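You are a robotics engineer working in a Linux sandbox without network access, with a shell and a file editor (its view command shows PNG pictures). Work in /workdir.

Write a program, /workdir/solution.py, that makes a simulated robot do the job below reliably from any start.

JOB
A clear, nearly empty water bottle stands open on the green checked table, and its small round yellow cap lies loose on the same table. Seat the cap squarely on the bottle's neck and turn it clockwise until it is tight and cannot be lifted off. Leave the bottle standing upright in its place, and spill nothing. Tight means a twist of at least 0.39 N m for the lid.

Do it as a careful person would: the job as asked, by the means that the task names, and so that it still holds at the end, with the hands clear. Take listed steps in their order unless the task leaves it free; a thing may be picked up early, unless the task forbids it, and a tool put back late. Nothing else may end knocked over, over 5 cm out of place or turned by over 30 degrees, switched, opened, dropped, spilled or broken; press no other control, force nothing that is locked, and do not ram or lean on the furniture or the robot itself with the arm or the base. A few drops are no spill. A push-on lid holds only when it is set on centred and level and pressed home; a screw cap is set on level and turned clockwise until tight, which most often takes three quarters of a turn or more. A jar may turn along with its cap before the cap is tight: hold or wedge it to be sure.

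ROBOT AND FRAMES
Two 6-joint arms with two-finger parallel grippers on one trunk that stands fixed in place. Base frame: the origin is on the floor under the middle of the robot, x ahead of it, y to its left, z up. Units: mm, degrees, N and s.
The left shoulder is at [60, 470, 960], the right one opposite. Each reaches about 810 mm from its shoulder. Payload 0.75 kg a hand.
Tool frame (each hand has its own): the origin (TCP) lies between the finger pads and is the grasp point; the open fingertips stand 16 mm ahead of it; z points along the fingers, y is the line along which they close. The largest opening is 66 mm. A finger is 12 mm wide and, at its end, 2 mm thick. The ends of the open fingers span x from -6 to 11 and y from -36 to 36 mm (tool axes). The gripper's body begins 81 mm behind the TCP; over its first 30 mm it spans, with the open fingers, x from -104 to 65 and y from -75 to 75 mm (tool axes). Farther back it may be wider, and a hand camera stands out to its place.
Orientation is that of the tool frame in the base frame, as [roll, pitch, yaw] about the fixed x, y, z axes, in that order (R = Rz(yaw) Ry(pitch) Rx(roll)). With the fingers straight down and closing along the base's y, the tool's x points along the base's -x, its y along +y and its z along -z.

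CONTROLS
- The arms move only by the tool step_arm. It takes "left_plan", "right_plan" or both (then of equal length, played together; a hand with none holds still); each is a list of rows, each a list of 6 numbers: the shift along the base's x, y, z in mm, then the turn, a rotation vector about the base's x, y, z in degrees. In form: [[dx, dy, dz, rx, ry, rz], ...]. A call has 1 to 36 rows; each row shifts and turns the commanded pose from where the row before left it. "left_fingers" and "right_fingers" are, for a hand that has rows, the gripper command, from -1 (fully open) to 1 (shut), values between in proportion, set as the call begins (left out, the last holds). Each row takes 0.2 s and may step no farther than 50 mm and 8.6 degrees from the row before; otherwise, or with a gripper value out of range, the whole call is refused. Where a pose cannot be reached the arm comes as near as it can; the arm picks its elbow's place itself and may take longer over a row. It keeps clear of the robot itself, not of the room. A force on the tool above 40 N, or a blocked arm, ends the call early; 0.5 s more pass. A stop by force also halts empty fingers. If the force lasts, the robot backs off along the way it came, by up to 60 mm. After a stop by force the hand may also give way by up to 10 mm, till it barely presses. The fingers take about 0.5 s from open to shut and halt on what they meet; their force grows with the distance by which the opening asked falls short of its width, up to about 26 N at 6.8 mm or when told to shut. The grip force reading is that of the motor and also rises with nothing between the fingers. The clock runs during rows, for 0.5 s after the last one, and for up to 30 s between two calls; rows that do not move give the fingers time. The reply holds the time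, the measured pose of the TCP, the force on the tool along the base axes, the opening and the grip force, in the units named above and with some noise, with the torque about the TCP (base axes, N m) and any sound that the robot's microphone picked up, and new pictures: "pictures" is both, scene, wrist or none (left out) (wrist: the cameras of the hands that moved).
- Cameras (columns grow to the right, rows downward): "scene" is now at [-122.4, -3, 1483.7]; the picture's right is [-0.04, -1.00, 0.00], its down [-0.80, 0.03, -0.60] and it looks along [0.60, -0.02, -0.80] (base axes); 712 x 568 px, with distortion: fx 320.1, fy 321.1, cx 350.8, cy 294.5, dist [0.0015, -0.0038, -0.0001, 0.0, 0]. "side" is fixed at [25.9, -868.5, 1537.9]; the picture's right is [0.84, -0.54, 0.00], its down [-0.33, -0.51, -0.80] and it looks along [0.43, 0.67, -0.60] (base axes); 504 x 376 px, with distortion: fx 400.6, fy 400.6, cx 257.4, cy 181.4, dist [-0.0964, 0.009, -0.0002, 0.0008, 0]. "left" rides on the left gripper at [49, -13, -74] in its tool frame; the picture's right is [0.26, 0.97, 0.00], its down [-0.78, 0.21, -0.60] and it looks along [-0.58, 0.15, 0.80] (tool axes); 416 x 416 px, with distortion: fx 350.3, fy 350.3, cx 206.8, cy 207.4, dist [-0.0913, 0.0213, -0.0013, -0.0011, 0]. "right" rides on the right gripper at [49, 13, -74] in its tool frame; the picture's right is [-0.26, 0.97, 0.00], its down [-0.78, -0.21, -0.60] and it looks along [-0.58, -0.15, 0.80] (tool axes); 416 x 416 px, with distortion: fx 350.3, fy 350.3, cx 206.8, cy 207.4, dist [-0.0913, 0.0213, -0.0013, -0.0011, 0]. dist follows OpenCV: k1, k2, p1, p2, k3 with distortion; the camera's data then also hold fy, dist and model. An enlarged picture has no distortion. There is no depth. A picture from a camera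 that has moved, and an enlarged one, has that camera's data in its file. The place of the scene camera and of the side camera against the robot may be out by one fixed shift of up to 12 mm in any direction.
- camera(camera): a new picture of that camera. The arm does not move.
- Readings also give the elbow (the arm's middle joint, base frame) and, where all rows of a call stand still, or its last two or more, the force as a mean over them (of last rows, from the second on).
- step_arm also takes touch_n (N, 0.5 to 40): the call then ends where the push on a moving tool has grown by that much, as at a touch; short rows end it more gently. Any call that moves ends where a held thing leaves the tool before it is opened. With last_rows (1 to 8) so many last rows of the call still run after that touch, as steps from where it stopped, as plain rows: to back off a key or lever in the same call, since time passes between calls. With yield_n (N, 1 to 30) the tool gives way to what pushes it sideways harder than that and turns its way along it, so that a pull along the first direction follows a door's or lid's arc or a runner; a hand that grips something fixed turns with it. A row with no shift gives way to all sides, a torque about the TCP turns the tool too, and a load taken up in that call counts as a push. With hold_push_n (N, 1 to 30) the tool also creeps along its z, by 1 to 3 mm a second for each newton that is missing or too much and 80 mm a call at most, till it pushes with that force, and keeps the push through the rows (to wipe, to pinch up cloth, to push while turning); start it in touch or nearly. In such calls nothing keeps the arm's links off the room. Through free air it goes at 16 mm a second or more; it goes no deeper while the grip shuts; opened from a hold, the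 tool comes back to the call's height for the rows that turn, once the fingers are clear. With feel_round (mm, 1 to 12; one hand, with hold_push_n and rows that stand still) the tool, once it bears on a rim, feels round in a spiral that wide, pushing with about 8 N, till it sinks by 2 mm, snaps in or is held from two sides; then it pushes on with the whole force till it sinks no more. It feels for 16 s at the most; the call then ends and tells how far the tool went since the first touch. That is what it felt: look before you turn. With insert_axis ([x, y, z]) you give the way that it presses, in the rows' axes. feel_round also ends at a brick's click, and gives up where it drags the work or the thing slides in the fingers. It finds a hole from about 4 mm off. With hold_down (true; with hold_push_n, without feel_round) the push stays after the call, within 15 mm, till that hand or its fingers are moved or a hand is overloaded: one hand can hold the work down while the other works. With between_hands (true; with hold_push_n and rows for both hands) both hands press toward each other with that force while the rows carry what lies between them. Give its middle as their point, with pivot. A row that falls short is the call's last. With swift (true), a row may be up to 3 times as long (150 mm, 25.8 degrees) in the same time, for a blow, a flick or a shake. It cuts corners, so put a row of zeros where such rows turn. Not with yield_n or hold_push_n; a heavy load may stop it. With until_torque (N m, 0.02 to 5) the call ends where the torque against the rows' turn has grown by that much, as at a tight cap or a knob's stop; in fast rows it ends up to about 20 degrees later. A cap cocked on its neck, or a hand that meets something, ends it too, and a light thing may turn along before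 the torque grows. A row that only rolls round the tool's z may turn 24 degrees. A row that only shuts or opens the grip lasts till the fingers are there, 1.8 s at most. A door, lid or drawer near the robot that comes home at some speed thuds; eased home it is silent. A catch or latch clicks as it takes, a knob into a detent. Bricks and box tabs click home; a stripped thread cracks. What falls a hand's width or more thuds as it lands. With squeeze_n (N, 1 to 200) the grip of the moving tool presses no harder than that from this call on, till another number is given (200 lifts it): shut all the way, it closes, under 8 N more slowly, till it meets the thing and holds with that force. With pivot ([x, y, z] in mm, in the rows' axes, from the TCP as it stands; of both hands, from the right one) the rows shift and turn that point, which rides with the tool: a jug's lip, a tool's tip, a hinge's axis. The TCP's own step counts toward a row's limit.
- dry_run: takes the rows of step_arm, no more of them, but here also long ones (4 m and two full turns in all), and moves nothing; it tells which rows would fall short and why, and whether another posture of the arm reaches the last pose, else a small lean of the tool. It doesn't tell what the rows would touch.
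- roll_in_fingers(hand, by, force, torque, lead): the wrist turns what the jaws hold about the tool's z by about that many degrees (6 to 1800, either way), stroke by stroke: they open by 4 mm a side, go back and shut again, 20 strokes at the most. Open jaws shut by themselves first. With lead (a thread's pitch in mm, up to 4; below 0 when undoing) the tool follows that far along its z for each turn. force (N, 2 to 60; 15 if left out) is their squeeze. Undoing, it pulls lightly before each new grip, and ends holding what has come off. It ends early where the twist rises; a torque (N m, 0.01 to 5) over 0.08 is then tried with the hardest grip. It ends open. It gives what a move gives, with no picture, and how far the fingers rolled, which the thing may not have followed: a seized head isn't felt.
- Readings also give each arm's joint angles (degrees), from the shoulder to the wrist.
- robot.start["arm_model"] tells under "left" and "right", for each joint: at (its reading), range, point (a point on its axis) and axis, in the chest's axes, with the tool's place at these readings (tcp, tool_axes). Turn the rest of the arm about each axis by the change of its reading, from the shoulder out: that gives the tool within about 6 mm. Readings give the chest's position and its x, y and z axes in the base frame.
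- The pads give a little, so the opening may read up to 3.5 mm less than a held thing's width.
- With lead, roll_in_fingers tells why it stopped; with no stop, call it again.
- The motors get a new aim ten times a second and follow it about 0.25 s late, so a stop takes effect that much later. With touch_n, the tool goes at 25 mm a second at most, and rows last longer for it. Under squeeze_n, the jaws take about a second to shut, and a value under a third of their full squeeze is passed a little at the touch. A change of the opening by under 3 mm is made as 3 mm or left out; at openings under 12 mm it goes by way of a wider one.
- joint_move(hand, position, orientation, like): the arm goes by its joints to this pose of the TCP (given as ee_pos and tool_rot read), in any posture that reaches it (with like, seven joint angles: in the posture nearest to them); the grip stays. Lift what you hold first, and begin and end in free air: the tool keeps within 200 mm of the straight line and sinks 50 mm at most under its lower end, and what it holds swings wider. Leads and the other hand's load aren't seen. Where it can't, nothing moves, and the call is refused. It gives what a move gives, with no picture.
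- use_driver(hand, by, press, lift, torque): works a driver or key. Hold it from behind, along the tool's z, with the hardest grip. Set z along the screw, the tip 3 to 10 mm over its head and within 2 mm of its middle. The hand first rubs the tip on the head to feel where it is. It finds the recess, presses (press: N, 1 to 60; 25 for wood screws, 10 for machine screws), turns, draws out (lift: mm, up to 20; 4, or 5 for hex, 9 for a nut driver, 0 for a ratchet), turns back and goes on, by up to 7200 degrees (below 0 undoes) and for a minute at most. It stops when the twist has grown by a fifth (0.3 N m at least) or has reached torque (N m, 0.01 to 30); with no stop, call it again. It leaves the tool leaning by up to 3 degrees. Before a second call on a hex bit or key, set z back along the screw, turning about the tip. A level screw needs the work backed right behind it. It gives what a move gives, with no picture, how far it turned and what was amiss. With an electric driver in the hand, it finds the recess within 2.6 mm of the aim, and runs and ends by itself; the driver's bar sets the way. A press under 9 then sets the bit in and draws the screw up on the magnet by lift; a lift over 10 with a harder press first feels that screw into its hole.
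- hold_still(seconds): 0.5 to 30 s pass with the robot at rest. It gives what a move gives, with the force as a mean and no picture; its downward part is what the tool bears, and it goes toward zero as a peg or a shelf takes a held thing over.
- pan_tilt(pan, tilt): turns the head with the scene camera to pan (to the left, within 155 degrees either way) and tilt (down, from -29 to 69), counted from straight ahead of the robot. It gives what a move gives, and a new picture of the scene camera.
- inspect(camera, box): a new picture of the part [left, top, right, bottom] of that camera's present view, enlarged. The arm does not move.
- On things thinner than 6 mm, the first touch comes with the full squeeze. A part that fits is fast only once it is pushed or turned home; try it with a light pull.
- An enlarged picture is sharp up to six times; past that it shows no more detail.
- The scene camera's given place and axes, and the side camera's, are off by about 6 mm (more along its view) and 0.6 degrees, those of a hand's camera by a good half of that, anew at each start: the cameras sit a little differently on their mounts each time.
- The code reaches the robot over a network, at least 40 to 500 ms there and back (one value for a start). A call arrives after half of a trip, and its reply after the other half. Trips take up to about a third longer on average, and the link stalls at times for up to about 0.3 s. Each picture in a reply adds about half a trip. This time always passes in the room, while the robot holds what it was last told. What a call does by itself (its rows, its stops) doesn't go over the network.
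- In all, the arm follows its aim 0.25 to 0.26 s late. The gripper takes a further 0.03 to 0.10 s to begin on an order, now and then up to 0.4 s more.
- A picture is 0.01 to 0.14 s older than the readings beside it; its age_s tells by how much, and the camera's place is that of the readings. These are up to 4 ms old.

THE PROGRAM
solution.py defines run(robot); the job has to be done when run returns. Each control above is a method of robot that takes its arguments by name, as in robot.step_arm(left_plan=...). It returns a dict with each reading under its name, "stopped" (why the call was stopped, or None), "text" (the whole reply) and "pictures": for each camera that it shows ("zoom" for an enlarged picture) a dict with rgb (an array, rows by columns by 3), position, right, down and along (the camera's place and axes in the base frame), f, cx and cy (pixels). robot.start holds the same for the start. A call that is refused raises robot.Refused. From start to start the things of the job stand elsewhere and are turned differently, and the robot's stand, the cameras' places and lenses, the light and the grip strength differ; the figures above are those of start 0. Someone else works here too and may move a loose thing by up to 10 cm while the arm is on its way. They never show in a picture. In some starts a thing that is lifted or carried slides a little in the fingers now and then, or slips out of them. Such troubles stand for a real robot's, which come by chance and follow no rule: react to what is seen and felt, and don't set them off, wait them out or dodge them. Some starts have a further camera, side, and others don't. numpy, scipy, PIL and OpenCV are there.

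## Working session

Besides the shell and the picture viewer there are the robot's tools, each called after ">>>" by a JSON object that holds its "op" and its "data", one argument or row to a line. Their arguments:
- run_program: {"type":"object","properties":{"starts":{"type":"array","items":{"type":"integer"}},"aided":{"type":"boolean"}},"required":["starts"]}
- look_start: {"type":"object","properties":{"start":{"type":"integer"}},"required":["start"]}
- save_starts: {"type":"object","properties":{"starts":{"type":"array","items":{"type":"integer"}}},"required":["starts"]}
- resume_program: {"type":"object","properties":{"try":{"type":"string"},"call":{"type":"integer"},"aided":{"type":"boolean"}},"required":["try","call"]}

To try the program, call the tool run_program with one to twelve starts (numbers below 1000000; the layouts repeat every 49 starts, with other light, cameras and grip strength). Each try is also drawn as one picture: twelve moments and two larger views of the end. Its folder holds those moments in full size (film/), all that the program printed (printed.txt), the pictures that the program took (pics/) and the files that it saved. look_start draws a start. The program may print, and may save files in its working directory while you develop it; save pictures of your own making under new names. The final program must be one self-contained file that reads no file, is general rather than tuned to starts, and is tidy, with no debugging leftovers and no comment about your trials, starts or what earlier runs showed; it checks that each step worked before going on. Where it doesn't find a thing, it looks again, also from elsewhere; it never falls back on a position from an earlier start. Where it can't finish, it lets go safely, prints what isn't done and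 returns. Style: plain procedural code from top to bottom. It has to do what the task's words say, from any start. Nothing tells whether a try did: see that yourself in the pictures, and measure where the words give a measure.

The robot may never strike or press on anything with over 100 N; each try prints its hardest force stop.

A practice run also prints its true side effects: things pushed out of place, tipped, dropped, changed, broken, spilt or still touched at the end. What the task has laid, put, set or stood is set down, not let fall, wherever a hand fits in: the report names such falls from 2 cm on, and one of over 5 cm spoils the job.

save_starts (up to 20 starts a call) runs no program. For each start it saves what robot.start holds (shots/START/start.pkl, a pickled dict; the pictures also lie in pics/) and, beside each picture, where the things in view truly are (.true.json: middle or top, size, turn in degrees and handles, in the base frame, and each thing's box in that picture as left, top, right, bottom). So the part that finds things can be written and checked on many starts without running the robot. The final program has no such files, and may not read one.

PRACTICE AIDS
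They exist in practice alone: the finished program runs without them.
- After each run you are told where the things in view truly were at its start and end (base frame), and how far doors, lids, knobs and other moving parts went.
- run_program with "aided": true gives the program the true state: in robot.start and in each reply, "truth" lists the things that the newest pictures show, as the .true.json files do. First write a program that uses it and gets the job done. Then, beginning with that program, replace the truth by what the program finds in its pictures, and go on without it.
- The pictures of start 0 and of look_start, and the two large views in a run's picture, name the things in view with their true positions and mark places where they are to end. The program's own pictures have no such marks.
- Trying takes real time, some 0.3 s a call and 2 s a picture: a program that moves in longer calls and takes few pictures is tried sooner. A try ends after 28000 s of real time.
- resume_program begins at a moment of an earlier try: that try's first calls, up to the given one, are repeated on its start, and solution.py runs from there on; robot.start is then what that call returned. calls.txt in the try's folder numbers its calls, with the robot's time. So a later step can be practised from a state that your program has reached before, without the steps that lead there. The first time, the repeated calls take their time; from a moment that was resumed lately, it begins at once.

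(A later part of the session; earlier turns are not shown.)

```bash
cd /workdir && wc -l dev/core.py dev/job.py && cat dev/core.py
```

```text
  523 dev/core.py
  554 dev/job.py
 1077 total
"""Screw the loose yellow cap onto the open water bottle.

The right hand takes the bottle by its neck and stands it where both hands reach it. The left hand picks
up the cap, centres it over the neck by sight, and turns it until its wrist feels that it is tight, while
the right hand holds the bottle. Then the bottle is stood back in its place.

The arms read their hands' poses only roughly, so each hand's camera is calibrated against the checks of
the table cloth, and every grip is steered by what that camera sees.
"""

import cv2
import numpy as np
from scipy import ndimage
from scipy.optimize import least_squares
from scipy.spatial.transform import Rotation

# The things of the job (mm). Shapes are stacks of circles: (radius, height above the middle).
# The bottle is clear, so it is found by the yellow ring on its neck.
TABLE_Z = 750.0
CAP_Z = TABLE_Z + 6.5
RING_Z = TABLE_Z + 199.0
CAP = ((15.6, -6.5), (15.6, 5.0), (14.4, 6.5))
RING = ((15.7, -2.2), (15.7, 2.0))
CAPPED = ((15.7, -2.2), (15.6, 16.2), (14.4, 17.7))
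# The cap's height over the ring when it lies on the rim and on the thread, and its least twist (N m).
CAP_ON_RIM = 20.5
CAP_ON_THREAD = 14.0
TIGHT = 0.39

# Where the cap lies in the left hand (tool axes).
CAP_GRIP = np.array([1.5, 0.0, 12.0])
# Holds of the right hand: where the ring lies in it, and how far the fingers point upward. A carried neck lies
# deep in the fingers, so that it stays between them if it slips. For capping, the hand keeps clear of the left.
CARRY_HOLD = (np.array([17.0, 0.0, -8.0]), 0.0)
CAPPING_HOLD = (np.array([17.0, 0.0, 4.0]), 8.0)
# Places on the near strip of the table that suit the arms: for capping, for the waiting bottle and for the cap.
WORK_SPOT = np.array([425.0, 140.0])
WORK_YAW = 75.0
ASIDE_X = 390.0
CAP_SPOT = np.array([420.0, 370.0])
# How high the bottle is carried, and how far between two checks: a slip must not take the neck out of the fingers.
CARRY_HEIGHT = 17.0
CARRY_LEG = 25.0
# Where the cap waits over the ring: a little toward the left shoulder, since the arm reaches outward as it sinks.
HOVER = np.array([-0.3, 1.0, CAP_ON_RIM + 4.0])

# The robot (mm, degrees).
SHOULDER = {"left": np.array([60.0, 470.0, 960.0]), "right": np.array([60.0, -470.0, 960.0])}
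UPPER_ARM = np.array([60.0, 0.0, 300.0])
FOREARM = 300.0
HAND = 199.75
FINGER_CORNERS = np.array([[8.5, -33.3, 16.0], [8.5, 33.3, 16.0]])
# The left wrist's roll where a stroke of turning begins, and past which no further one is begun.
STROKE_START, STROKE_END = 40.5, -105.0
# How far each joint trails its aim through friction, and in how many seconds it creeps up to it at rest.
FRICTION_BAND = np.array([0.2, 0.85, 0.45, 0.3, 0.25, 0.35])
CREEP_TIME = 20.0

UP = np.array([0.0, 0.0, 1.0])
STILL = [0.0] * 6

state = {}


class Setback(Exception):
    """A step did not work, but it can be tried again."""


class CannotFinish(Exception):
    """A step failed in a way that trying again does not mend."""


# ---------------------------------------------------------------- geometry

def turn(vector):
    """Rotation matrix of a rotation vector in degrees."""
    return Rotation.from_rotvec(vector, degrees=True).as_matrix()


def turn_vector(matrix):
    return Rotation.from_matrix(matrix).as_rotvec(degrees=True)


def fingers_down(yaw, tilt=0.0):
    """Tool axes with the fingers down, leaning outward by tilt; the camera looks toward yaw."""
    return turn([0, 0, yaw]) @ turn([0, 180.0 - tilt, 0])


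def fingers_level(yaw, rise=0.0):
    """Tool axes with the fingers pointing toward yaw and upward by rise, and the camera on top."""
    return turn([0, 0, yaw]) @ turn([0, -rise, 0]) @ np.array([[0.0, 0, 1], [0, -1, 0], [1, 0, 0]])


def tool_pose(hand, joints):
    """The TCP and the tool's axes at these six joint angles."""
    upper = turn([0, 0, joints[0]]) @ turn([0, joints[1], 0])
    fore = upper @ turn([0, joints[2], 0])
    axes = fore @ Rotation.from_euler("ZYZ", joints[3:], degrees=True).as_matrix()
    return SHOULDER[hand] + upper @ UPPER_ARM + fore[:, 2] * FOREARM + axes[:, 2] * HAND, axes


def wrist_reach(hand, position, axes):
    """How far the wrist is from the shoulder in this tool pose."""
    return np.linalg.norm(position - HAND * axes[:, 2] - SHOULDER[hand])


def joint_angles(hand, position, axes):
    """The six joint angles of a tool pose, signed as on the right arm."""
    wrist = position - HAND * axes[:, 2] - SHOULDER[hand]
    upper = np.linalg.norm(UPPER_ARM)
    span = min(np.linalg.norm(wrist), upper + FOREARM - 0.01)
    crank = np.arctan2(UPPER_ARM[0], UPPER_ARM[2])
    at_shoulder = np.arccos((upper ** 2 + span ** 2 - FOREARM ** 2) / (2 * upper * span))
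    at_elbow = np.arccos((upper ** 2 + FOREARM ** 2 - span ** 2) / (2 * upper * FOREARM))
    arm = np.degrees([np.arctan2(wrist[1], wrist[0]),
                      np.arctan2(np.hypot(*wrist[:2]), wrist[2]) - at_shoulder - crank,
                      np.pi - at_elbow + crank])
    fore = turn([0, 0, arm[0]]) @ turn([0, arm[1] + arm[2], 0])
    return np.r_[arm, Rotation.from_matrix(fore.T @ axes).as_euler("ZYZ", degrees=True)]


# ---------------------------------------------------------------- moving

def call(control, **arguments):
    """Use one of the robot's controls and keep its readings."""
    state["reply"] = getattr(state["robot"], control)(**arguments)
    return state["reply"]


def reading(hand, name):
    return state["reply"][hand + "_" + name]


def read_pose(hand):
    axes = Rotation.from_euler("xyz", reading(hand, "tool_rot"), degrees=True).as_matrix()
    return np.array(reading(hand, "ee_pos"), float), axes


def pose(hand):
    """The TCP as it is read, with the axes that the tool truly has."""
    position, axes = read_pose(hand)
    return position, state["lean"][hand] @ axes


def step(hand, rows, fingers=None, **options):
    if fingers is not None:
        options[hand + "_fingers"] = float(fingers)
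    return call("step_arm", **{hand + "_plan": [[float(v) for v in row] for row in rows]}, **options)


def joint_rows(hand, changes):
    """The rows that change the joints' aims by these angles, one after the other, and then rest."""
    joints = joint_angles(hand, *read_pose(hand))
    poses = [tool_pose(hand, joints + total) for total in np.cumsum([np.zeros(6), *changes], axis=0)]
    return [np.r_[new[0] - old[0], turn_vector(new[1] @ old[1].T)] for old, new in zip(poses, poses[1:])] + [STILL] * 2


def lead_of(hand):
    """How far each joint's aim is ahead of the joint. Joints at rest creep up to their aims."""
    lead, since = state["lead"][hand]
    return lead * np.exp((since - state["reply"]["clock"]) / CREEP_TIME)


def move(hand, position, axes, pace=30.0):
    """Go straight to a pose, leading each joint by its friction band. Tells why it stopped early."""
    start, start_axes = read_pose(hand)
    shift, swing = position - start, turn_vector(state["lean"][hand].T @ axes @ start_axes.T)
    count = int(np.clip(np.ceil(max(np.linalg.norm(shift) / pace, np.linalg.norm(swing) / 6.0)), 1, 33))
    joints, lead, changes = joint_angles(hand, start, start_axes), lead_of(hand), []
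    for share in np.arange(1, count + 1) / count:
        onward = joint_angles(hand, start + share * shift, turn(share * swing) @ start_axes)
        new_lead = np.clip(lead + 4.0 * (onward - joints), -FRICTION_BAND, FRICTION_BAND)
        changes.append(onward - joints + new_lead - lead)
        joints, lead = onward, new_lead
    stopped = step(hand, joint_rows(hand, changes))["stopped"]
    lead = np.clip(lead + joints - joint_angles(hand, *read_pose(hand)), -FRICTION_BAND, FRICTION_BAND)
    state["lead"][hand] = (np.zeros(6) if stopped else lead, state["reply"]["clock"])
    return stopped


def go(hand, position, axes, within=12.0, pace=30.0):
    """Move through free air and trim until the readings are within that many mm of the pose."""
    for _ in range(5):
        stopped = move(hand, position, axes, pace)
        if stopped:
            raise Setback("the %s arm was %s" % (hand, stopped))
        now, now_axes = pose(hand)
        miss = np.linalg.norm((position - now) * [1.0, 1.0, 0.7])
        if miss < within and np.linalg.norm(turn_vector(axes @ now_axes.T)) < 0.6 + 0.4 * within:
            return
    if miss > 15.0:
        raise Setback("the %s hand does not reach %s" % (hand, np.round(position)))


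def bear_down(hand, share):
    """Take the lead off the joints but for a push downward, so that the hand does not creep up."""
    lead = share * FRICTION_BAND * [0, 1, 1, 0, 0, 0]
    step(hand, joint_rows(hand, [(lead - lead_of(hand)) / 4.0] * 4))
    state["lead"][hand] = (lead, state["reply"]["clock"])


def set_fingers(hand, opening):
    step(hand, [STILL] * 5, fingers=1.0 - opening / 33.0)
    return reading(hand, "opening")


# ---------------------------------------------------------------- seeing

def snap(camera):
    return state["robot"].camera(camera=camera)["pictures"][camera]


def enlarge(camera, view, points, least):
    """A new, enlarged view of the part of a camera's view that holds these points."""
    pixels = project(view, points)
    size = np.array(view["rgb"].shape[1::-1])
    half = np.minimum(max(np.ptp(pixels, axis=0).max(), least) * size / size[1], size) / 2.0
    middle = np.clip((pixels.min(axis=0) + pixels.max(axis=0)) / 2.0, half, size - half)
    box = [int(v) for v in np.r_[middle - half, middle + half]]
    return as_view(camera, state["robot"].inspect(camera=camera, box=box)["pictures"]["zoom"])


def as_view(camera, picture):
    """A picture with its colours balanced and, for a hand camera, its calibrated place and axes."""
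    place = np.array(picture["position"], float)
    axes = Rotation.from_matrix(np.column_stack([picture[k] for k in ("right", "down", "along")])).as_matrix()
    if camera in SHOULDER:
        tcp, tool = read_pose(camera)
        place = tcp + state["lean"][camera] @ (place - tcp + tool @ state["mount"][camera])
        axes = state["lean"][camera] @ axes
    lens = np.array([[picture["f"], 0, picture["cx"]], [0, picture.get("fy", picture["f"]), picture["cy"]], [0, 0, 1]])
    rgb = picture["rgb"].astype(np.float32)
    if "dist" in picture:
        darkest = cv2.blur(rgb, (3, 3)).min(axis=2)
        white = np.median(rgb[darkest >= np.percentile(darkest, 96)], axis=0)
        state["gain"][camera] = (150.0 / np.maximum(white, 1.0)).astype(np.float32)
    return {"rgb": rgb * state["gain"][camera], "place": place, "axes": axes, "lens": lens,
            "dist": np.array(picture.get("dist", np.zeros(5)), float)}


def project(view, points):
    """The pixels at which these points show."""
    local = (np.atleast_2d(points) - view["place"]) @ view["axes"]
    flat = local[:, :2] / np.maximum(local[:, 2:], 1.0)
    square = np.sum(flat ** 2, axis=1, keepdims=True)
    k1, k2, p1, p2 = view["dist"][:4]
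    flat = flat * (1 + k1 * square + k2 * square ** 2 + 2 * flat @ [[p2], [p1]]) + square * [p2, p1]
    return flat * np.diag(view["lens"])[:2] + view["lens"][:2, 2]


def rays(view, pixels):
    """The directions in which these pixels look."""
    flat = cv2.undistortPoints(np.array(pixels, float).reshape(-1, 1, 2), view["lens"], view["dist"])[:, 0]
    directions = np.c_[flat, np.ones(len(flat))] @ view["axes"].T
    return directions / np.linalg.norm(directions, axis=1, keepdims=True)


def on_level(view, pixels, height):
    """Where the rays of these pixels meet a level plane."""
    directions = rays(view, pixels)
    return view["place"] + directions * (height - view["place"][2]) / np.minimum(directions[:, 2:], -0.02)


def colours(rgb):
    return cv2.split(cv2.GaussianBlur(rgb, (0, 0), 0.8) + 3.0)


def cloth_pattern(rgb):
    """How green each pixel is, and which pixels may show the cloth."""
    red, green, blue = colours(rgb)
    pattern = np.log(green / red)
    usable = (green > 0.4 * np.percentile(green, 90)) & (blue > 0.85 * red) & (pattern > -0.15)
    near = np.ones((25, 25), np.uint8)
    usable &= cv2.dilate(cv2.GaussianBlur(pattern * usable, (0, 0), 2), near, iterations=2) > 0.28
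    return pattern, cv2.erode(usable.astype(np.uint8), np.ones((3, 3), np.uint8)) > 0


def map_cloth(view):
    """The cloth's checks as seen from straight above (2 mm a cell), blurred and sharp, with slopes."""
    x, y = np.mgrid[100:1000:2.0, -600:600:2.0]
    pixels = project(view, np.c_[x.ravel(), y.ravel(), np.full(x.size, TABLE_Z)]).astype(np.float32)
    pattern, usable = cloth_pattern(cv2.remap(view["rgb"], pixels.reshape(*x.shape, 2), None, cv2.INTER_LINEAR))
    weight = usable.astype(np.float32)
    layers = {}
    for name, blur in (("blurred", 3.5), ("sharp", 0.8)):
        layer = cv2.GaussianBlur(pattern * weight, (0, 0), blur) / (cv2.GaussianBlur(weight, (0, 0), blur) + 1e-3)
        layers[name] = np.dstack([layer, *np.gradient(layer, 2.0), weight])
    return layers


def cloth_at(points, layer):
    cells = ((points[None, :, 1::-1] - [-600.0, 100.0]) / 2.0).astype(np.float32)
    return cv2.remap(state["cloth"][layer], cells, None, cv2.INTER_LINEAR)[0]


def align_to_cloth(place, directions, seen, spread):
    """Fit a camera's rays to the map's checks, from a small patch outward. Gives the match and the turn."""
    swing, agreement = np.eye(3), 0.0
    for radius in np.repeat([55, 80, 120, 180, 260, 900, 1000], 5):
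        chosen = spread < radius
        ray = directions[chosen] @ swing.T
        offsets = ray * (TABLE_Z - place[2]) / np.minimum(ray[:, 2:], -0.05)
        cloth = cloth_at(place + offsets, "sharp" if radius == 1000 else "blurred")
        on = cloth[:, 3] > 0.9
        if on.sum() < 50:
            return 0.0, swing
        cloth, ray, offsets, value = cloth[on], ray[on], offsets[on], seen[chosen][on]
        scale = cloth[:, 0].std() + 1e-6
        error = (cloth[:, 0] - cloth[:, 0].mean()) / scale - (value - value.mean()) / (value.std() + 1e-6)
        slope = np.c_[cloth[:, 1:3], -np.sum(cloth[:, 1:3] * ray[:, :2], axis=1) / ray[:, 2]] / scale
        jacobian = np.c_[slope, np.radians(np.cross(offsets, slope))]
        weighted = jacobian.T / (1 + (error / 0.7) ** 2)
        change = -np.linalg.solve(weighted @ jacobian + np.diag([0.05] * 3 + [2.0] * 3), weighted @ error)
        place, swing = place + change[:3], turn(change[3:]) @ swing
        agreement = np.mean(abs(error) < 0.6)
    return agreement, swing


def calibrate_lean(hand, picture):
    """Find the hand's true tilt and yaw from the checks that its camera sees. A poor match changes nothing."""
    view = as_view(hand, picture)
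    pattern, usable = cloth_pattern(view["rgb"])
    pixels = np.argwhere(usable[2::5, 2::5])[:, ::-1] * 5 + 2
    if len(pixels) < 400:
        return
    directions = rays(view, pixels)
    points = on_level(view, pixels, TABLE_Z)
    keep = (directions[:, 2] < -0.36) & (cloth_at(points, "sharp")[:, 3] > 0.9)
    if keep.sum() < 400:
        return
    directions, points, seen = directions[keep], points[keep], pattern[pixels[keep, 1], pixels[keep, 0]]
    shifts = np.mgrid[-32:33:4.0, -32:33:4.0, 0:1].reshape(3, -1).T
    results = []
    for seed in points[np.linspace(0, len(points) - 1, 7).astype(int)[1:-1]]:
        spread = np.linalg.norm(points - seed, axis=1)
        patch = spread < 55
        value = seen[patch] - seen[patch].mean()
        shift = max(shifts, key=lambda s: value @ cloth_at(points[patch] + s, "blurred")[:, 0])
        results.append(align_to_cloth(view["place"] + shift, directions, seen, spread))
    agreement, swing = max(results, key=lambda result: result[0])
    lean = swing @ state["lean"][hand]
    note("lean", hand, np.round([r[0] for r in results], 2), turn_vector(lean), len(seen))
    if agreement >= 0.6 and np.linalg.norm(turn_vector(lean)) <= 18.0:
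        state["lean"][hand] = lean


def calibrate_mount(hand, picture):
    """Find where the camera sits on the hand from the open fingertips' corners. A poor fit changes nothing."""
    view = as_view(hand, picture)
    tcp, axes = pose(hand)
    brightness = np.maximum(cv2.GaussianBlur(view["rgb"][..., 1], (0, 0), 0.8), state["brightest"][hand])
    state["brightest"][hand] = brightness
    corners = []
    for corner in FINGER_CORNERS:
        outward = [1.0, -np.sign(corner[1]), 1.0]
        expected, beyond = project(view, tcp + np.array([corner, corner + outward]) @ axes.T)
        left, top = np.round(expected).astype(int) - 40
        patch = brightness[top:top + 80, left:left + 80]
        labels = ndimage.label(patch < 0.6 * np.percentile(patch, 4) + 0.4 * np.percentile(patch, 65))[0]
        if not labels.any():
            return
        finger = np.argwhere(labels == 1 + np.argmax(np.bincount(labels.ravel())[1:]))[:, ::-1] + [left, top]
        ahead = finger @ (beyond - expected) / np.linalg.norm(beyond - expected)
        corners.append(finger[ahead > ahead.max() - 1.5].mean(axis=0))
    fit = least_squares(lambda shift: (project(view, tcp + (FINGER_CORNERS - shift) @ axes.T) - corners).ravel(),
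                        np.zeros(3))
    note("mount", hand, state["mount"][hand] + fit.x, fit.fun)
    if abs(fit.fun).max() <= 2.5 and np.linalg.norm(state["mount"][hand] + fit.x) <= 16.0:
        state["mount"][hand] = state["mount"][hand] + fit.x


def yellow_blobs(rgb, grain):
    """The pixels of each yellow patch, without threads that are thinner than twice grain pixels."""
    red, green, blue = colours(rgb)
    hue = (green - blue) / np.maximum(red - blue, 1.0)
    coloured = (red - blue > 0.3 * (red + blue)) & (red - blue > 20)
    yellow = coloured & (hue > 0.45) & (hue < 0.88)
    core = ndimage.distance_transform_edt(yellow & (hue > 0.52) & (hue < 0.8)) > grain
    # Where orange things meet green ones, their colours blend to yellow.
    orange, margin = ndimage.binary_opening(coloured & (hue < 0.42), np.ones((3, 3))), 2.6 * grain + 1.0
    if orange.any():
        core &= ndimage.distance_transform_edt(~orange) > margin + 1.0
    if not core.any():
        return []
    labels, count = ndimage.label(ndimage.distance_transform_edt(~core) <= margin)
    return [np.argwhere(yellow & (labels == k + 1))[:, ::-1] for k in range(count)]


def pixels_per_mm(view, point):
    return view["lens"][0, 0] / np.linalg.norm(point - view["place"])


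def large_blobs(view, point):
    scale = pixels_per_mm(view, point)
    return [blob for blob in yellow_blobs(view["rgb"], 0.6 * scale) if len(blob) > 25 * scale ** 2]


def largest_piece(blob):
    mask = np.zeros(blob.max(axis=0) + 1, bool)
    mask[blob[:, 0], blob[:, 1]] = True
    labels = ndimage.label(mask, np.ones((3, 3)))[0][blob[:, 0], blob[:, 1]]
    return blob[labels == np.argmax(np.bincount(labels))]


def shape_points(shape, radius_scale=1.0):
    angles = np.linspace(0, 2 * np.pi, 72, endpoint=False)
    circle = np.c_[np.cos(angles), np.sin(angles), 0 * angles]
    return radius_scale * np.vstack([radius * circle + height * UP for radius, height in shape])


def outline(view, blob, point, part):
    """How far a blob reaches in each direction of the picture. Part 1 is the top, -1 the foot, 0 all."""
    angles = np.linspace(0, 2 * np.pi, 72, endpoint=False)
    sides = np.array([np.cos(angles), np.sin(angles)])
    upward = np.diff(project(view, [point, point + UP]), axis=0)[0]
    sides = sides[:, part * upward @ sides > -0.2 * np.linalg.norm(upward)]
    reach = blob @ sides
    rim = blob[reach.argmax(axis=0)]
    whole = np.all((rim > 1) & (rim < np.array(view["rgb"].shape[1::-1]) - 2), axis=1)
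    return {"view": view, "sides": sides[:, whole], "reach": reach.max(axis=0)[whole] + 0.2,
            "tolerance": 0.5 + 0.25 * pixels_per_mm(view, point)}


def misfit(edge, points):
    """How far the outline of these points lies beyond a seen one, in tolerances."""
    return (np.max(project(edge["view"], points) @ edge["sides"], axis=0) - edge["reach"]) / edge["tolerance"]


def robust_fit(errors, start):
    rough = least_squares(errors, start, loss="soft_l1").x
    return least_squares(errors, rough, loss="cauchy")


def sighting(view, shape, guess, within, part=0):
    """The place of a yellow thing of this shape, within that many mm of the guess, or None."""
    points, blobs, found = shape_points(shape), large_blobs(view, guess), []
    if shape is RING:
        # Yellow things in the background may cling to the ring.
        blobs += [largest_piece(blob) for blob in blobs]
    for blob in blobs:
        filled = len(blob) / max(cv2.contourArea(cv2.convexHull(blob.astype(np.int32))), 1.0)
        start = view["place"] + np.linalg.norm(guess - view["place"]) * rays(view, [blob.mean(axis=0)])[0]
        # The far side of the ring is seen through the neck, which shifts it.
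        edge = outline(view, blob, start, -1 if shape is RING else part)
        if (filled < 0.78) != (shape is RING) or np.linalg.norm(start - guess) > within + 15 or len(edge["reach"]) < 25:
            continue
        fit = robust_fit(lambda shift: misfit(edge, start + shift + points), np.zeros(3))
        middle, share = start + fit.x, np.sum(abs(fit.fun) < 1.5) / max(len(fit.fun), 40)
        note("fit", {CAP: "cap", RING: "ring", CAPPED: "capped"}[shape], len(blob), round(filled, 2), middle, round(share, 2))
        if share > 0.6 and np.linalg.norm(middle - guess) < within and abs(middle[2] - guess[2]) < 45:
            found.append((share - np.linalg.norm(middle - guess) / 100.0, middle))
    return max(found, key=lambda rated: rated[0])[1] if found else None


def look(hand, shape, guess, within, part=0, height=None):
    """Calibrate a hand camera anew and measure a thing with it, on the level of its height if that is known."""
    picture = snap(hand)
    if reading(hand, "opening") > 64.0:
        calibrate_mount(hand, picture)
    calibrate_lean(hand, picture)
    view = as_view(hand, picture)
    wide = enlarge(hand, view, guess + shape_points(RING, 1.2 + within / 22.0), 70)
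    place = sighting(wide, shape, guess, within, part)
    if place is None:
        return None
    if within >= 30.0 or np.linalg.norm(place - guess) > 6.0:
        fine = sighting(enlarge(hand, view, place + shape_points(shape, 1.5), 70), shape, place, 45.0, part)
        place = place if fine is None else fine
    return place if height is None else on_level(view, project(view, place), height)[0]


def search(camera, shape, height):
    """Look over the table for a thing whose middle is at this height. Gives its rough place or None."""
    whole = view = as_view(camera, snap(camera))
    if camera == "scene":
        view = enlarge(camera, whole, [[x, y, TABLE_Z] for x in (230, 900) for y in (-330, 330)], 100)
        if "cloth" not in state:
            state["cloth"] = map_cloth(view)
    guesses = [on_level(view, [blob.mean(axis=0)], height)[0] for blob in yellow_blobs(view["rgb"], 1.0)]
    for guess in sorted(guesses, key=lambda place: np.hypot(place[0] - 450, place[1])):
        if np.hypot(guess[0] - 450, guess[1]) < 430:
            close = enlarge(camera, whole, [guess], 95)
            middle = sighting(close, shape, guess, 70.0)
            if middle is not None:
                return on_level(close, project(close, middle), height)[0]
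    return None


def cap_and_ring(camera, ring, guess, part):
    """Tell the cap from the ring below it, even where they touch. Gives the ring and the cap's edge, or None."""
    view = enlarge(camera, as_view(camera, snap(camera)), ring + guess / 2 + shape_points(RING, 1.8), 95)
    scale = pixels_per_mm(view, ring)
    centre, between = project(view, [ring, ring + guess / 2])
    blobs = [blob for blob in large_blobs(view, ring) if np.linalg.norm(blob.mean(axis=0) - between) < 35 * scale]
    upward = project(view, ring + UP)[0] - centre
    upward /= np.linalg.norm(upward) * scale
    foot = [blob[(blob - centre) @ upward < 4.0] for blob in blobs]
    top = [blob[(blob - centre) @ upward > 10.0] for blob in blobs if np.max((blob - centre) @ upward) > 16.0]
    if not top or sum(map(len, foot)) < 15 * scale ** 2:
        return None
    edge, points = outline(view, np.vstack(foot), ring, -1), shape_points(RING)
    fit = robust_fit(lambda shift: np.r_[misfit(edge, ring + shift + points), shift / 10.0], np.zeros(3))
    note("fit neck", camera, fit.x, round(np.mean(abs(fit.fun) < 1.5), 2))
    edge = outline(view, np.vstack(top), ring + guess, part)
    return (ring + fit.x, edge) if len(edge["reach"]) >= 15 else None


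def cap_over_neck(ring_by_head, guess):
    """The held cap's offset from the ring and its tilt, from the right hand and the head, or None."""
    sights = [cap_and_ring("right", state["ring"], guess, -1), cap_and_ring("scene", ring_by_head, guess, 1)]
    if None in sights:
        return None
    hinge, points = pose("left")[1][:, 1], shape_points(CAP)

    def errors(offset, tilt):
        placed = offset + points @ turn(tilt * hinge).T
        return np.concatenate([misfit(edge, ring + placed) for ring, edge in sights] + [[tilt / 10.0]])

    level = least_squares(lambda offset: errors(offset, 0.0), guess, loss="soft_l1").x
    fit = least_squares(lambda values: errors(values[:3], values[3]), np.r_[level, 0.0], loss="cauchy",
                        bounds=(np.r_[level - 6.0, -20.0], np.r_[level + 6.0, 20.0]))
    note("cap over neck", np.round(fit.x, 2).tolist(), "share", round(np.mean(abs(fit.fun) < 1.5), 2), len(fit.fun))
    return (fit.x[:3], fit.x[3] * hinge) if np.mean(abs(fit.fun) < 1.5) > 0.45 else None
```

```bash
cd /workdir && cat dev/job.py
```

```text
# ---------------------------------------------------------------- steps for either hand

def park(hand):
    if hand == "left":
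        go(hand, np.array([330.0, 420.0, 1100.0]), fingers_down(0))
    else:
        go(hand, np.array([420.0, -400.0, 1100.0]), fingers_level(75))


def let_go(hand):
    """Open the hand, draw it straight back from whatever it is near, and park it."""
    set_fingers(hand, 66.0)
    position, axes = pose(hand)
    if position[2] < 1020.0:
        position = position - 90.0 * axes[:, 2]
        go(hand, position, axes, pace=15.0)
        if hand == "right":
            go(hand, np.r_[position[:2], 1080.0], axes)
    park(hand)


def holds(hand):
    return 18.0 < reading(hand, "opening") < 62.0 and reading(hand, "grasp_force") > 8.0


def locate(shape, height):
    """Look for a thing with the head, then with the free left hand from above. Gives its place or None."""
    for pan, tilt in ((0, 48), (10, 42), (-10, 54)):
        call("pan_tilt", pan=pan, tilt=tilt)
        place = search("scene", shape, height)
        if place is not None:
            return place
    if not holds("left"):
        for x, y, yaw in ((300, 300, -50), (480, 330, -90), (260, 140, -20)):
            go("left", np.array([x, y, 1100.0]), fingers_down(yaw))
            calibrate_lean("left", snap("left"))
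            place = search("left", shape, height)
            if place is not None:
                break
        park("left")
    return place


def grip(hand, shape, place, axes, standoffs, part=0):
    """Close in on the cap or the neck, measuring it anew at each stop, and shut the fingers on it."""
    in_hand, way_out = (CAP_GRIP, 0.0 * UP) if hand == "left" else (state["neck_grip"], 0.22 * UP)
    for stop in range(len(standoffs) + 5):
        back = standoffs[stop] if stop < len(standoffs) else 0.0
        go(hand, place - axes @ in_hand + back * (way_out - axes[:, 2]), axes, 4.0 if back else 1.3, 15.0)
        place = look(hand, shape, place, 20.0, part)
        if place is None:
            raise Setback("the thing before the %s hand is not where it was" % hand)
        position, now_axes = pose(hand)
        miss = abs((place - position) @ now_axes - in_hand).max()
        note("in hand", (place - position) @ now_axes)
        if miss < 1.8:
            break
    if miss > 4.0:
        raise Setback("the %s hand does not settle round the thing" % hand)
    bear_down(hand, 0.0)
    set_fingers(hand, 40.0)
    if not 24.0 < set_fingers(hand, 0.0) < 38.0:
        raise Setback("the %s hand has missed its grip" % hand)
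    return place


def set_down(hand):
    """Lower the hand until the table stops what it holds, take the push off again, and open it."""
    position, axes = pose(hand)
    go(hand, position - 5.0 * UP, axes)
    # Until the hand has begun to sink, a stall may be the joints' slack instead of the table.
    push, enough = 0.0, 27.0
    for _ in range(17):
        if reading(hand, "force")[2] > 18.0:
            push = enough
        if push >= enough:
            break
        height = pose(hand)[0][2]
        if step(hand, [[0, 0, -2.0, 0, 0, 0]] * 3 + [STILL])["stopped"]:
            push = 0.0
            break
        sunk = height - pose(hand)[0][2]
        push, enough = (6.0 - sunk, 9.0) if sunk > 3.5 else (push + 6.0 - sunk, enough)
    else:
        raise Setback("the %s hand does not find the table" % hand)
    step(hand, [[0, 0, min(push, 14.0) / 2, 0, 0, 0]] * 2)
    set_fingers(hand, 66.0)


# ---------------------------------------------------------------- the bottle

def bottle_yaw(ring, liked=WORK_YAW):
    """The direction nearest to the liked one from which the right arm takes the bottle with ease."""
    def strain(yaw):
        axes = fingers_level(yaw)
        total = 0.2 * abs(yaw - liked)
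        for position in (ring - axes @ CARRY_HOLD[0], ring - 150.0 * axes[:, 2]):
            joints = joint_angles("right", position, axes)
            total += max(abs(wrist_reach("right", position, axes) - 440.0) - 140.0, 0.0)
            total += 5.0 * max(abs(joints[3] - 100.0) - 60.0, 0.0) + 5.0 * max(joints[4] - 110.0, 0.0)
        return total

    return min(range(40, 125, 5), key=strain)


def hand_yaw():
    forward = pose("right")[1][:, 2]
    return np.degrees(np.arctan2(forward[1], forward[0]))


def bottle_shape():
    return CAPPED if state["cap"] in ("started", "tight") else RING


def held_ring():
    """Where the ring is if it lies in the right hand as it was gripped."""
    position, axes = pose("right")
    return position + axes @ state["neck_grip"]


def grip_neck(yaw, hold, standoffs=()):
    state["neck_grip"], rise = hold
    state["ring"] = grip("right", bottle_shape(), state["ring"], fingers_level(yaw, rise), standoffs)
    bear_down("right", 0.7)


def free_right_hand():
    if holds("right"):
        set_down("right")
    let_go("right")


def take_bottle(liked_yaw=WORK_YAW, hold=CARRY_HOLD):
    """Find the bottle wherever it stands now and grip its neck. Gives the ring's place as the head last saw it."""
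    for lead_in in (90.0, 75.0, 105.0, 60.0, 90.0):
        seen = locate(bottle_shape(), RING_Z)
        if seen is None:
            raise CannotFinish("the bottle is not to be seen standing on the table")
        try:
            yaw = bottle_yaw(seen, liked_yaw)
            axes = fingers_level(yaw, hold[1])
            go("right", seen - 150.0 * axes[:, 2] + 140.0 * UP, axes)
            for height in (85.0, 40.0, 120.0):
                go("right", seen - 150.0 * axes[:, 2] + height * UP, axes)
                ring = look("right", bottle_shape(), seen, 65.0)
                if ring is not None:
                    state["ring"] = ring
                    seen_again = search("scene", bottle_shape(), RING_Z)
                    grip_neck(yaw, hold, (lead_in, 45.0))
                    return seen if seen_again is None else seen_again
            raise Setback("the bottle is not where the head saw it")
        except Setback as trouble:
            print("Taking the bottle again:", trouble)
            let_go("right")
    raise CannotFinish("the bottle could not be gripped")


def grip_bottle_anew(yaw, hold=CARRY_HOLD):
    """Stand the bottle where it is and grip its neck again."""
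    try:
        if not holds("right"):
            raise Setback("the right hand is empty")
        set_down("right")
        state["ring"] = np.r_[held_ring()[:2], state["ring"][2]]
        grip_neck(yaw, hold)
    except Setback as trouble:
        print("Taking the bottle again:", trouble)
        let_go("right")
        take_bottle(yaw, hold)


def check_bottle_held(opening):
    """Feel and see that the neck still lies in the right hand as it was gripped."""
    as_wide = abs(reading("right", "opening") - opening) <= 3.0
    ring = look("right", bottle_shape(), held_ring(), 29.0) if as_wide else None
    if ring is None or (held_ring() - ring)[2] > 8.0:
        raise Setback("the bottle has slid in the fingers")


def carry_bottle(spot, yaw):
    """Carry the bottle slowly and low over the table to a spot, in short legs with a check after each."""
    for _ in range(15):
        try:
            start, start_yaw = held_ring() + CARRY_HEIGHT * UP, hand_yaw()
            way, opening = np.r_[spot - start[:2], 0.0], reading("right", "opening")
            for share in np.r_[np.linspace(0.0, 1.0, int(np.linalg.norm(way) / CARRY_LEG) + 2), 1.0]:
                axes = fingers_level(start_yaw + share * (yaw - start_yaw))
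                go("right", start + share * way - axes @ state["neck_grip"], axes, 5.0, 4.0)
                check_bottle_held(opening)
            return
        except Setback as trouble:
            print("Gripping the bottle again:", trouble)
            grip_bottle_anew(hand_yaw())
    raise CannotFinish("the bottle could not be carried")


def at_work_spot():
    return np.linalg.norm(state["ring"][:2] - WORK_SPOT - state["skew"]) < 25.0 and abs(hand_yaw() - WORK_YAW) < 8.0


def bring_bottle_to_work():
    """Stand the bottle where both hands reach it, and hold it there."""
    for _ in range(3):
        if not at_work_spot():
            carry_bottle(WORK_SPOT + state["skew"], WORK_YAW)
        grip_bottle_anew(WORK_YAW, CAPPING_HOLD)
        if at_work_spot():
            return
    raise CannotFinish("the bottle could not be brought within reach of both hands")


def grip_shoulder():
    """Shift the grip down to the bottle's wider shoulder, where it holds against the twist."""
    if reading("right", "opening") < 40.0:
        position, axes = pose("right")
        set_fingers("right", 66.0)
        go("right", position - 29.5 * UP, axes, 6.0, 6.0)
        if not 40.0 < set_fingers("right", 0.0) < 63.0:
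            raise CannotFinish("the right hand has missed the bottle's shoulder")
        bear_down("right", 1.3)


# ---------------------------------------------------------------- picking up the cap

def check_cap_held():
    if not holds("left"):
        raise Setback("the cap has left the fingers")


def cap_axes(cap):
    """The most upright way for the left hand to reach the cap, and its tilt."""
    outward = cap - SHOULDER["left"]
    for tilt in (0, 8, 16, 24, 32, 40):
        axes = fingers_down(np.degrees(np.arctan2(outward[1], outward[0])), tilt)
        if wrist_reach("left", cap - axes @ CAP_GRIP, axes) < 588.0:
            return axes, tilt
    raise CannotFinish("the cap lies out of reach")


def lay_cap_down(axes):
    """Lay the held cap on a free spot, where the left hand can take it squarely."""
    position, now_axes = pose("left")
    if position[2] > RING_Z:
        go("left", np.r_[position[:2], 1060.0], now_axes, pace=15.0)
        go("left", np.r_[CAP_SPOT, 1060.0], axes)
    for height, pace in ((120.0, 30.0), (30.0, 15.0)):
        go("left", np.r_[CAP_SPOT, CAP_Z + height] - axes @ CAP_GRIP, axes, 6.0, pace)
    set_down("left")


def free_left_hand():
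    """Leave the cap on the neck if it is on its thread, else on the table, and take the hand away."""
    if state["cap"] == "held":
        state["cap"] = "loose"
        if holds("left"):
            try:
                lay_cap_down(fingers_down(0))
            except Setback as trouble:
                print("Laying the cap down:", trouble)
    let_go("left")


def take_cap_from_bottle():
    """Pick up a cap that has been left lying on the bottle's mouth. Tells whether it was there."""
    mouth = state["ring"] + np.r_[-state["skew"], CAP_ON_RIM]
    go("left", mouth + [-25.0, 0.0, 90.0], fingers_down(0))
    cap = look("left", CAP, mouth, 45.0, part=1)
    if cap is None:
        park("left")
        return False
    grip("left", CAP, cap, fingers_down(0), (50.0, 20.0), part=1)
    state["cap"] = "held"
    go("left", cap + 80.0 * UP, fingers_down(0), pace=10.0)
    return True


def take_cap():
    """Find the cap, stand the bottle aside if it is in the way, and pick the cap up level."""
    while state["cap"] == "loose":
        cap = locate(CAP, CAP_Z)
        if cap is None and at_work_spot() and take_cap_from_bottle():
            return
        if cap is None or cap[1] - state["ring"][1] + state["skew"][1] < 200.0:
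            aside = np.array([ASIDE_X, -200.0 if cap is None else min(cap[1] - 240.0, -100.0)]) + state["skew"]
            carry_bottle(aside, bottle_yaw(np.r_[aside, RING_Z]))
            grip_bottle_anew(hand_yaw())
            cap = locate(CAP, CAP_Z)
        if cap is None:
            raise CannotFinish("the cap is not to be seen on the table")
        axes = cap_axes(cap)[0]
        go("left", cap - 120.0 * axes[:, 2], axes)
        cap = look("left", CAP, cap, 50.0)
        if cap is None:
            raise Setback("the cap is not where the head saw it")
        axes, tilt = cap_axes(cap)
        cap = grip("left", CAP, cap + 0.1 * tilt * UP, axes, (60.0, 25.0))
        state["cap"] = "held"
        go("left", cap - 120.0 * axes[:, 2], axes, pace=15.0)
        if tilt:
            lay_cap_down(axes)
            state["cap"] = "loose"
            let_go("left")
    go("left", np.array([380.0, 300.0, 1060.0]), fingers_down(0))
    check_cap_held()


# ---------------------------------------------------------------- seating the cap

def cap_place():
    position, axes = pose("left")
    return position + axes @ CAP_GRIP


def lower_anew(shift, swing=np.zeros(3)):
    """Rise and come down on the same path every time, so that friction acts alike, but shifted and turned."""
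    position, axes = read_pose("left")
    aim = position + axes @ CAP_GRIP + shift - turn(swing) @ axes @ CAP_GRIP
    # Every joint takes part in the rise. Those that are to rest have their lead taken off at the end.
    rise, resting = np.array([1.0, -2.5, -2.0, 1.2, 4.5, 1.2]), np.array([1, 1, 0, 1, 0, 1])
    change = (joint_angles("left", aim, turn(swing) @ axes) - joint_angles("left", position, axes)
              - resting * lead_of("left"))
    slack, shares = resting * np.sign(rise) * FRICTION_BAND, 0.78 ** np.arange(12)
    changes = [rise / 2] * 2 + [change / 2] * 2 + list(-np.outer(shares / shares.sum(), rise + slack))
    stopped = step("left", joint_rows("left", changes + [STILL] * 2 + [slack]))["stopped"]
    state["lead"]["left"] = (np.zeros(6), 0.0)
    if stopped:
        raise Setback("the left arm was " + stopped)


def hover_over_neck(ring_by_head):
    """Look past the held cap at the neck and bring the cap over it. Gives the ring as the left hand sees it."""
    axes = fingers_down(0)
    # A vantage is a place for the ring, in the tool's axes, that neither the cap nor the fingers hide.
    for vantage in ((-29, -84, 170), (0, -55, 150), (-50, -110, 170), (10, -100, 150), (-30, -50, 150)):
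        go("left", ring_by_head - axes @ vantage, axes, 8.0)
        ring = look("left", RING, ring_by_head, 75.0, height=RING_Z)
        if ring is not None:
            break
    else:
        raise Setback("the left hand's camera does not show the neck")
    go("left", ring - axes @ [0.0, -45.0, 75.0], axes, 6.0)
    closer = look("left", RING, ring, 30.0, height=RING_Z)
    ring = ring if closer is None else closer
    go("left", ring + (CAP_ON_RIM + 20.0) * UP - axes @ CAP_GRIP, axes, 6.0, 10.0)
    return ring


def press_cap_on(ring):
    """Lower the cap straight down. If the rim stops it short of the thread, lift it again and tell so."""
    descent = 0.0
    for depth in ((cap_place() - ring)[2] - CAP_ON_THREAD + 2.0, 4.0, 4.0):
        step("left", [[0, 0, -depth / 10, 0, 0, 0]] * 10 + [STILL] * 2)
        descent += depth
        note("above seat", round((cap_place() - ring)[2] - CAP_ON_THREAD, 1))
        check_cap_held()
        if (cap_place() - ring)[2] < CAP_ON_THREAD + 2.0:
            return True
    step("left", [[0, 0, descent / 4, 0, 0, 0]] * 4)
    lower_anew(np.zeros(3))
    return False


def seat_cap():
    """Centre and level the cap over the rim by sight, and lower it until it rests on the thread."""
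    check_cap_held()
    ring_by_head = locate(RING, RING_Z)
    if ring_by_head is None:
        raise Setback("the head does not see the neck")
    ring = hover_over_neck(ring_by_head)
    hover, tolerance, unseen, misses = HOVER, 0.6, 0, 0
    for above in (6.0, 2.0):
        lower_anew(ring + hover + above * UP - cap_place())
    for _ in range(30):
        check_cap_held()
        sight = cap_over_neck(ring_by_head, cap_place() - ring)
        if sight is None or sight[0][2] > hover[2] + 4.0:
            unseen += 1
            if unseen > 5:
                raise Setback("the cameras do not show the cap over the neck")
            lower_anew(-4.0 * UP)
            continue
        offset, tilt = sight
        ring = cap_place() - offset
        if abs(turn_vector(turn(-tilt) @ pose("left")[1] @ fingers_down(0).T)[1]) > 10.0:
            raise Setback("the cap sits askew in the fingers")
        level = np.linalg.norm(tilt) < 3.0
        if np.hypot(*(offset - hover)[:2]) > tolerance or not level or abs(offset[2] - hover[2]) > 3.0:
            lower_anew(0.7 * (hover - offset), -0.75 * tilt * (not level))
            tolerance += 0.03
        elif press_cap_on(ring):
            return
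        else:
            misses += 1
            hover = HOVER + turn([0, 0, 137.0 * misses]) @ [0.0, -0.45 * np.sqrt(misses), 0.0]
    raise Setback("the cap does not go onto the neck")


# ---------------------------------------------------------------- turning the cap

def twist():
    """The torque that the left wrist puts on the cap, clockwise from above."""
    return -read_pose("left")[1][:, 2] @ reading("left", "moment")


def wrist_roll():
    return reading("left", "joint angles")[6]


def turn_cap(angle, pace, rise=0.0, **options):
    """Turn the left hand clockwise about the upright through the cap. Tells how far it went."""
    before = wrist_roll()
    count = int(np.ceil(abs(angle) / pace))
    row = np.r_[rise * UP, -angle * state["lean"]["left"].T @ UP] / count
    step("left", [row] * count + [STILL] * 2, pivot=(read_pose("left")[1] @ CAP_GRIP).tolist(), **options)
    return before - wrist_roll()


def regrip_cap():
    """Let go of the cap on the neck, turn the hand back and grip the cap squarely."""
    grip_shoulder()
    cap = cap_place()
    for _ in range(3):
        try:
            set_fingers("left", 66.0)
            go("left", pose("left")[0] + 12.0 * UP, pose("left")[1], 7.0)
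            turn_cap(wrist_roll() - STROKE_START, 8.0)
            grip("left", CAP, cap, fingers_down(0), (8.0,), part=1)
            return
        except Setback as trouble:
            print("Gripping the cap again:", trouble)
    raise CannotFinish("the cap could not be gripped again on the neck")


def cap_is_fast():
    """Pull lightly at the cap: it is fast if the left hand is held back, or if the bottle comes along."""
    def gauge():
        return np.array([pose("left")[0][2], pose("right")[0][2], reading("right", "opening")])

    before = gauge()
    step("left", [[0, 0, 3.0, 0, 0, 0]] * 7 + [STILL] * 2)
    left_rise, right_rise, right_widening = gauge() - before
    note("pull", "%.0f/%.0f/%.0f" % (left_rise, right_rise, right_widening))
    step("left", [[0, 0, -3.0, 0, 0, 0]] * 7 + [STILL] * 2)
    return left_rise < 6.0 or right_rise > 3.0 or right_widening > 1.5


def tighten_cap(running):
    """Twist the cap in small steps until it is well past tight or something slips. Tells the twist reached."""
    grip_shoulder()
    twists = [0.0]
    while len(twists) < 20 and max(twists) < 1.45 * TIGHT and np.argmax(twists) >= len(twists) - 4:
        turn_cap(2.5, 1.3)
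        twists.append(twist() - running)
        note("twist", round(twists[-1], 2))
    turn_cap(-2.0, 1.0)
    return np.mean(sorted(twists)[-2:])


def screw_cap_on():
    """Turn the seated cap, stroke by stroke, until it is tight. Tells its twist."""
    turned, running, most, tries = 0.0, [], 0.0, 0
    while turned < 1100.0 and tries < 4:
        if wrist_roll() < STROKE_END or not holds("left"):
            regrip_cap()
        went = turn_cap(55.0, 5.0, hold_push_n=5, until_torque=0.2)
        turned += went
        note("turned", round(turned), "twist", round(twist(), 2))
        if not state["reply"]["stopped"]:
            state["cap"] = "started"
            running.append(twist())
        elif turned > 150.0 and running:
            most, tries = max(most, tighten_cap(np.median(running))), tries + 1
            if most > 1.3 * TIGHT:
                break
            regrip_cap()
        elif went < 20.0:
            turn_cap(-turned - 10.0, 5.0, rise=10.0)
            if holds("left") and cap_is_fast():
                raise CannotFinish("the cap has jammed on the neck")
            state["cap"] = "held"
            raise Setback("the cap caught askew on the thread")
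    if most < TIGHT:
        raise CannotFinish("the cap's twist reached only %.2f N m" % most)
    if not cap_is_fast():
        raise CannotFinish("the cap lifts off")
    state["cap"] = "tight"
    return most


# ---------------------------------------------------------------- the job

def get_ready():
    """Take both hands out of the head's view and calibrate their cameras."""
    park("left")
    go("right", np.array([430.0, -430.0, 1100.0]), fingers_down(-90))
    for hand in SHOULDER:
        calibrate_mount(hand, snap(hand))
    park("right")


def cap_the_bottle():
    """Take the bottle and the cap, bring them where both hands reach, and screw the cap on."""
    get_ready()
    by_head = take_bottle()
    # The right arm reads places a little off from where the head sees them: that is its skew.
    state.update(home=state["ring"][:2].copy(), home_yaw=hand_yaw(), skew=(state["ring"] - by_head)[:2])
    for _ in range(6):
        try:
            take_cap()
            bring_bottle_to_work()
            seat_cap()
            print("The cap is tight, with %.2f N m." % screw_cap_on())
            return
        except Setback as trouble:
            print("Taking the cap again:", trouble)
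            free_left_hand()
    raise CannotFinish("the cap could not be put on")


def put_bottle_back():
    """Stand the bottle where it was taken from, turned as it was, and see with the head that it is there."""
    if state["home"] is None:
        return
    for _ in range(3):
        if np.linalg.norm(state["ring"][:2] - state["home"]) > 8.0:
            grip_bottle_anew(hand_yaw() if holds("right") else state["home_yaw"])
            carry_bottle(state["home"], state["home_yaw"])
        free_right_hand()
        seen = locate(bottle_shape(), RING_Z)
        if seen is None:
            raise CannotFinish("the bottle is not to be seen standing on the table")
        state["ring"][:2] = seen[:2] + state["skew"]
        miss = np.linalg.norm(state["ring"][:2] - state["home"])
        if miss < 20.0:
            print("The bottle stands in its place, within %.0f mm." % np.ceil(miss))
            return
    raise CannotFinish("the bottle stands %.0f mm from its place" % miss)


def run(robot):
    state.update(robot=robot, reply=robot.start, gain={}, cap="loose", home=None,
                 lean={hand: np.eye(3) for hand in SHOULDER}, mount={hand: np.zeros(3) for hand in SHOULDER},
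                 lead={hand: (np.zeros(6), 0.0) for hand in SHOULDER}, brightest={hand: 0.0 for hand in SHOULDER})
    # Whatever goes wrong in one part, the later ones still put things down and take the hands away.
    for part, purpose in ((cap_the_bottle, "screwing the cap on tight"),
                          (free_left_hand, "taking the left hand away"),
                          (put_bottle_back, "standing the bottle back in its place"),
                          (free_right_hand, "taking the right hand away")):
        try:
            part()
        except Exception as trouble:
            print("Not done: %s, as %s." % (purpose, trouble))
```

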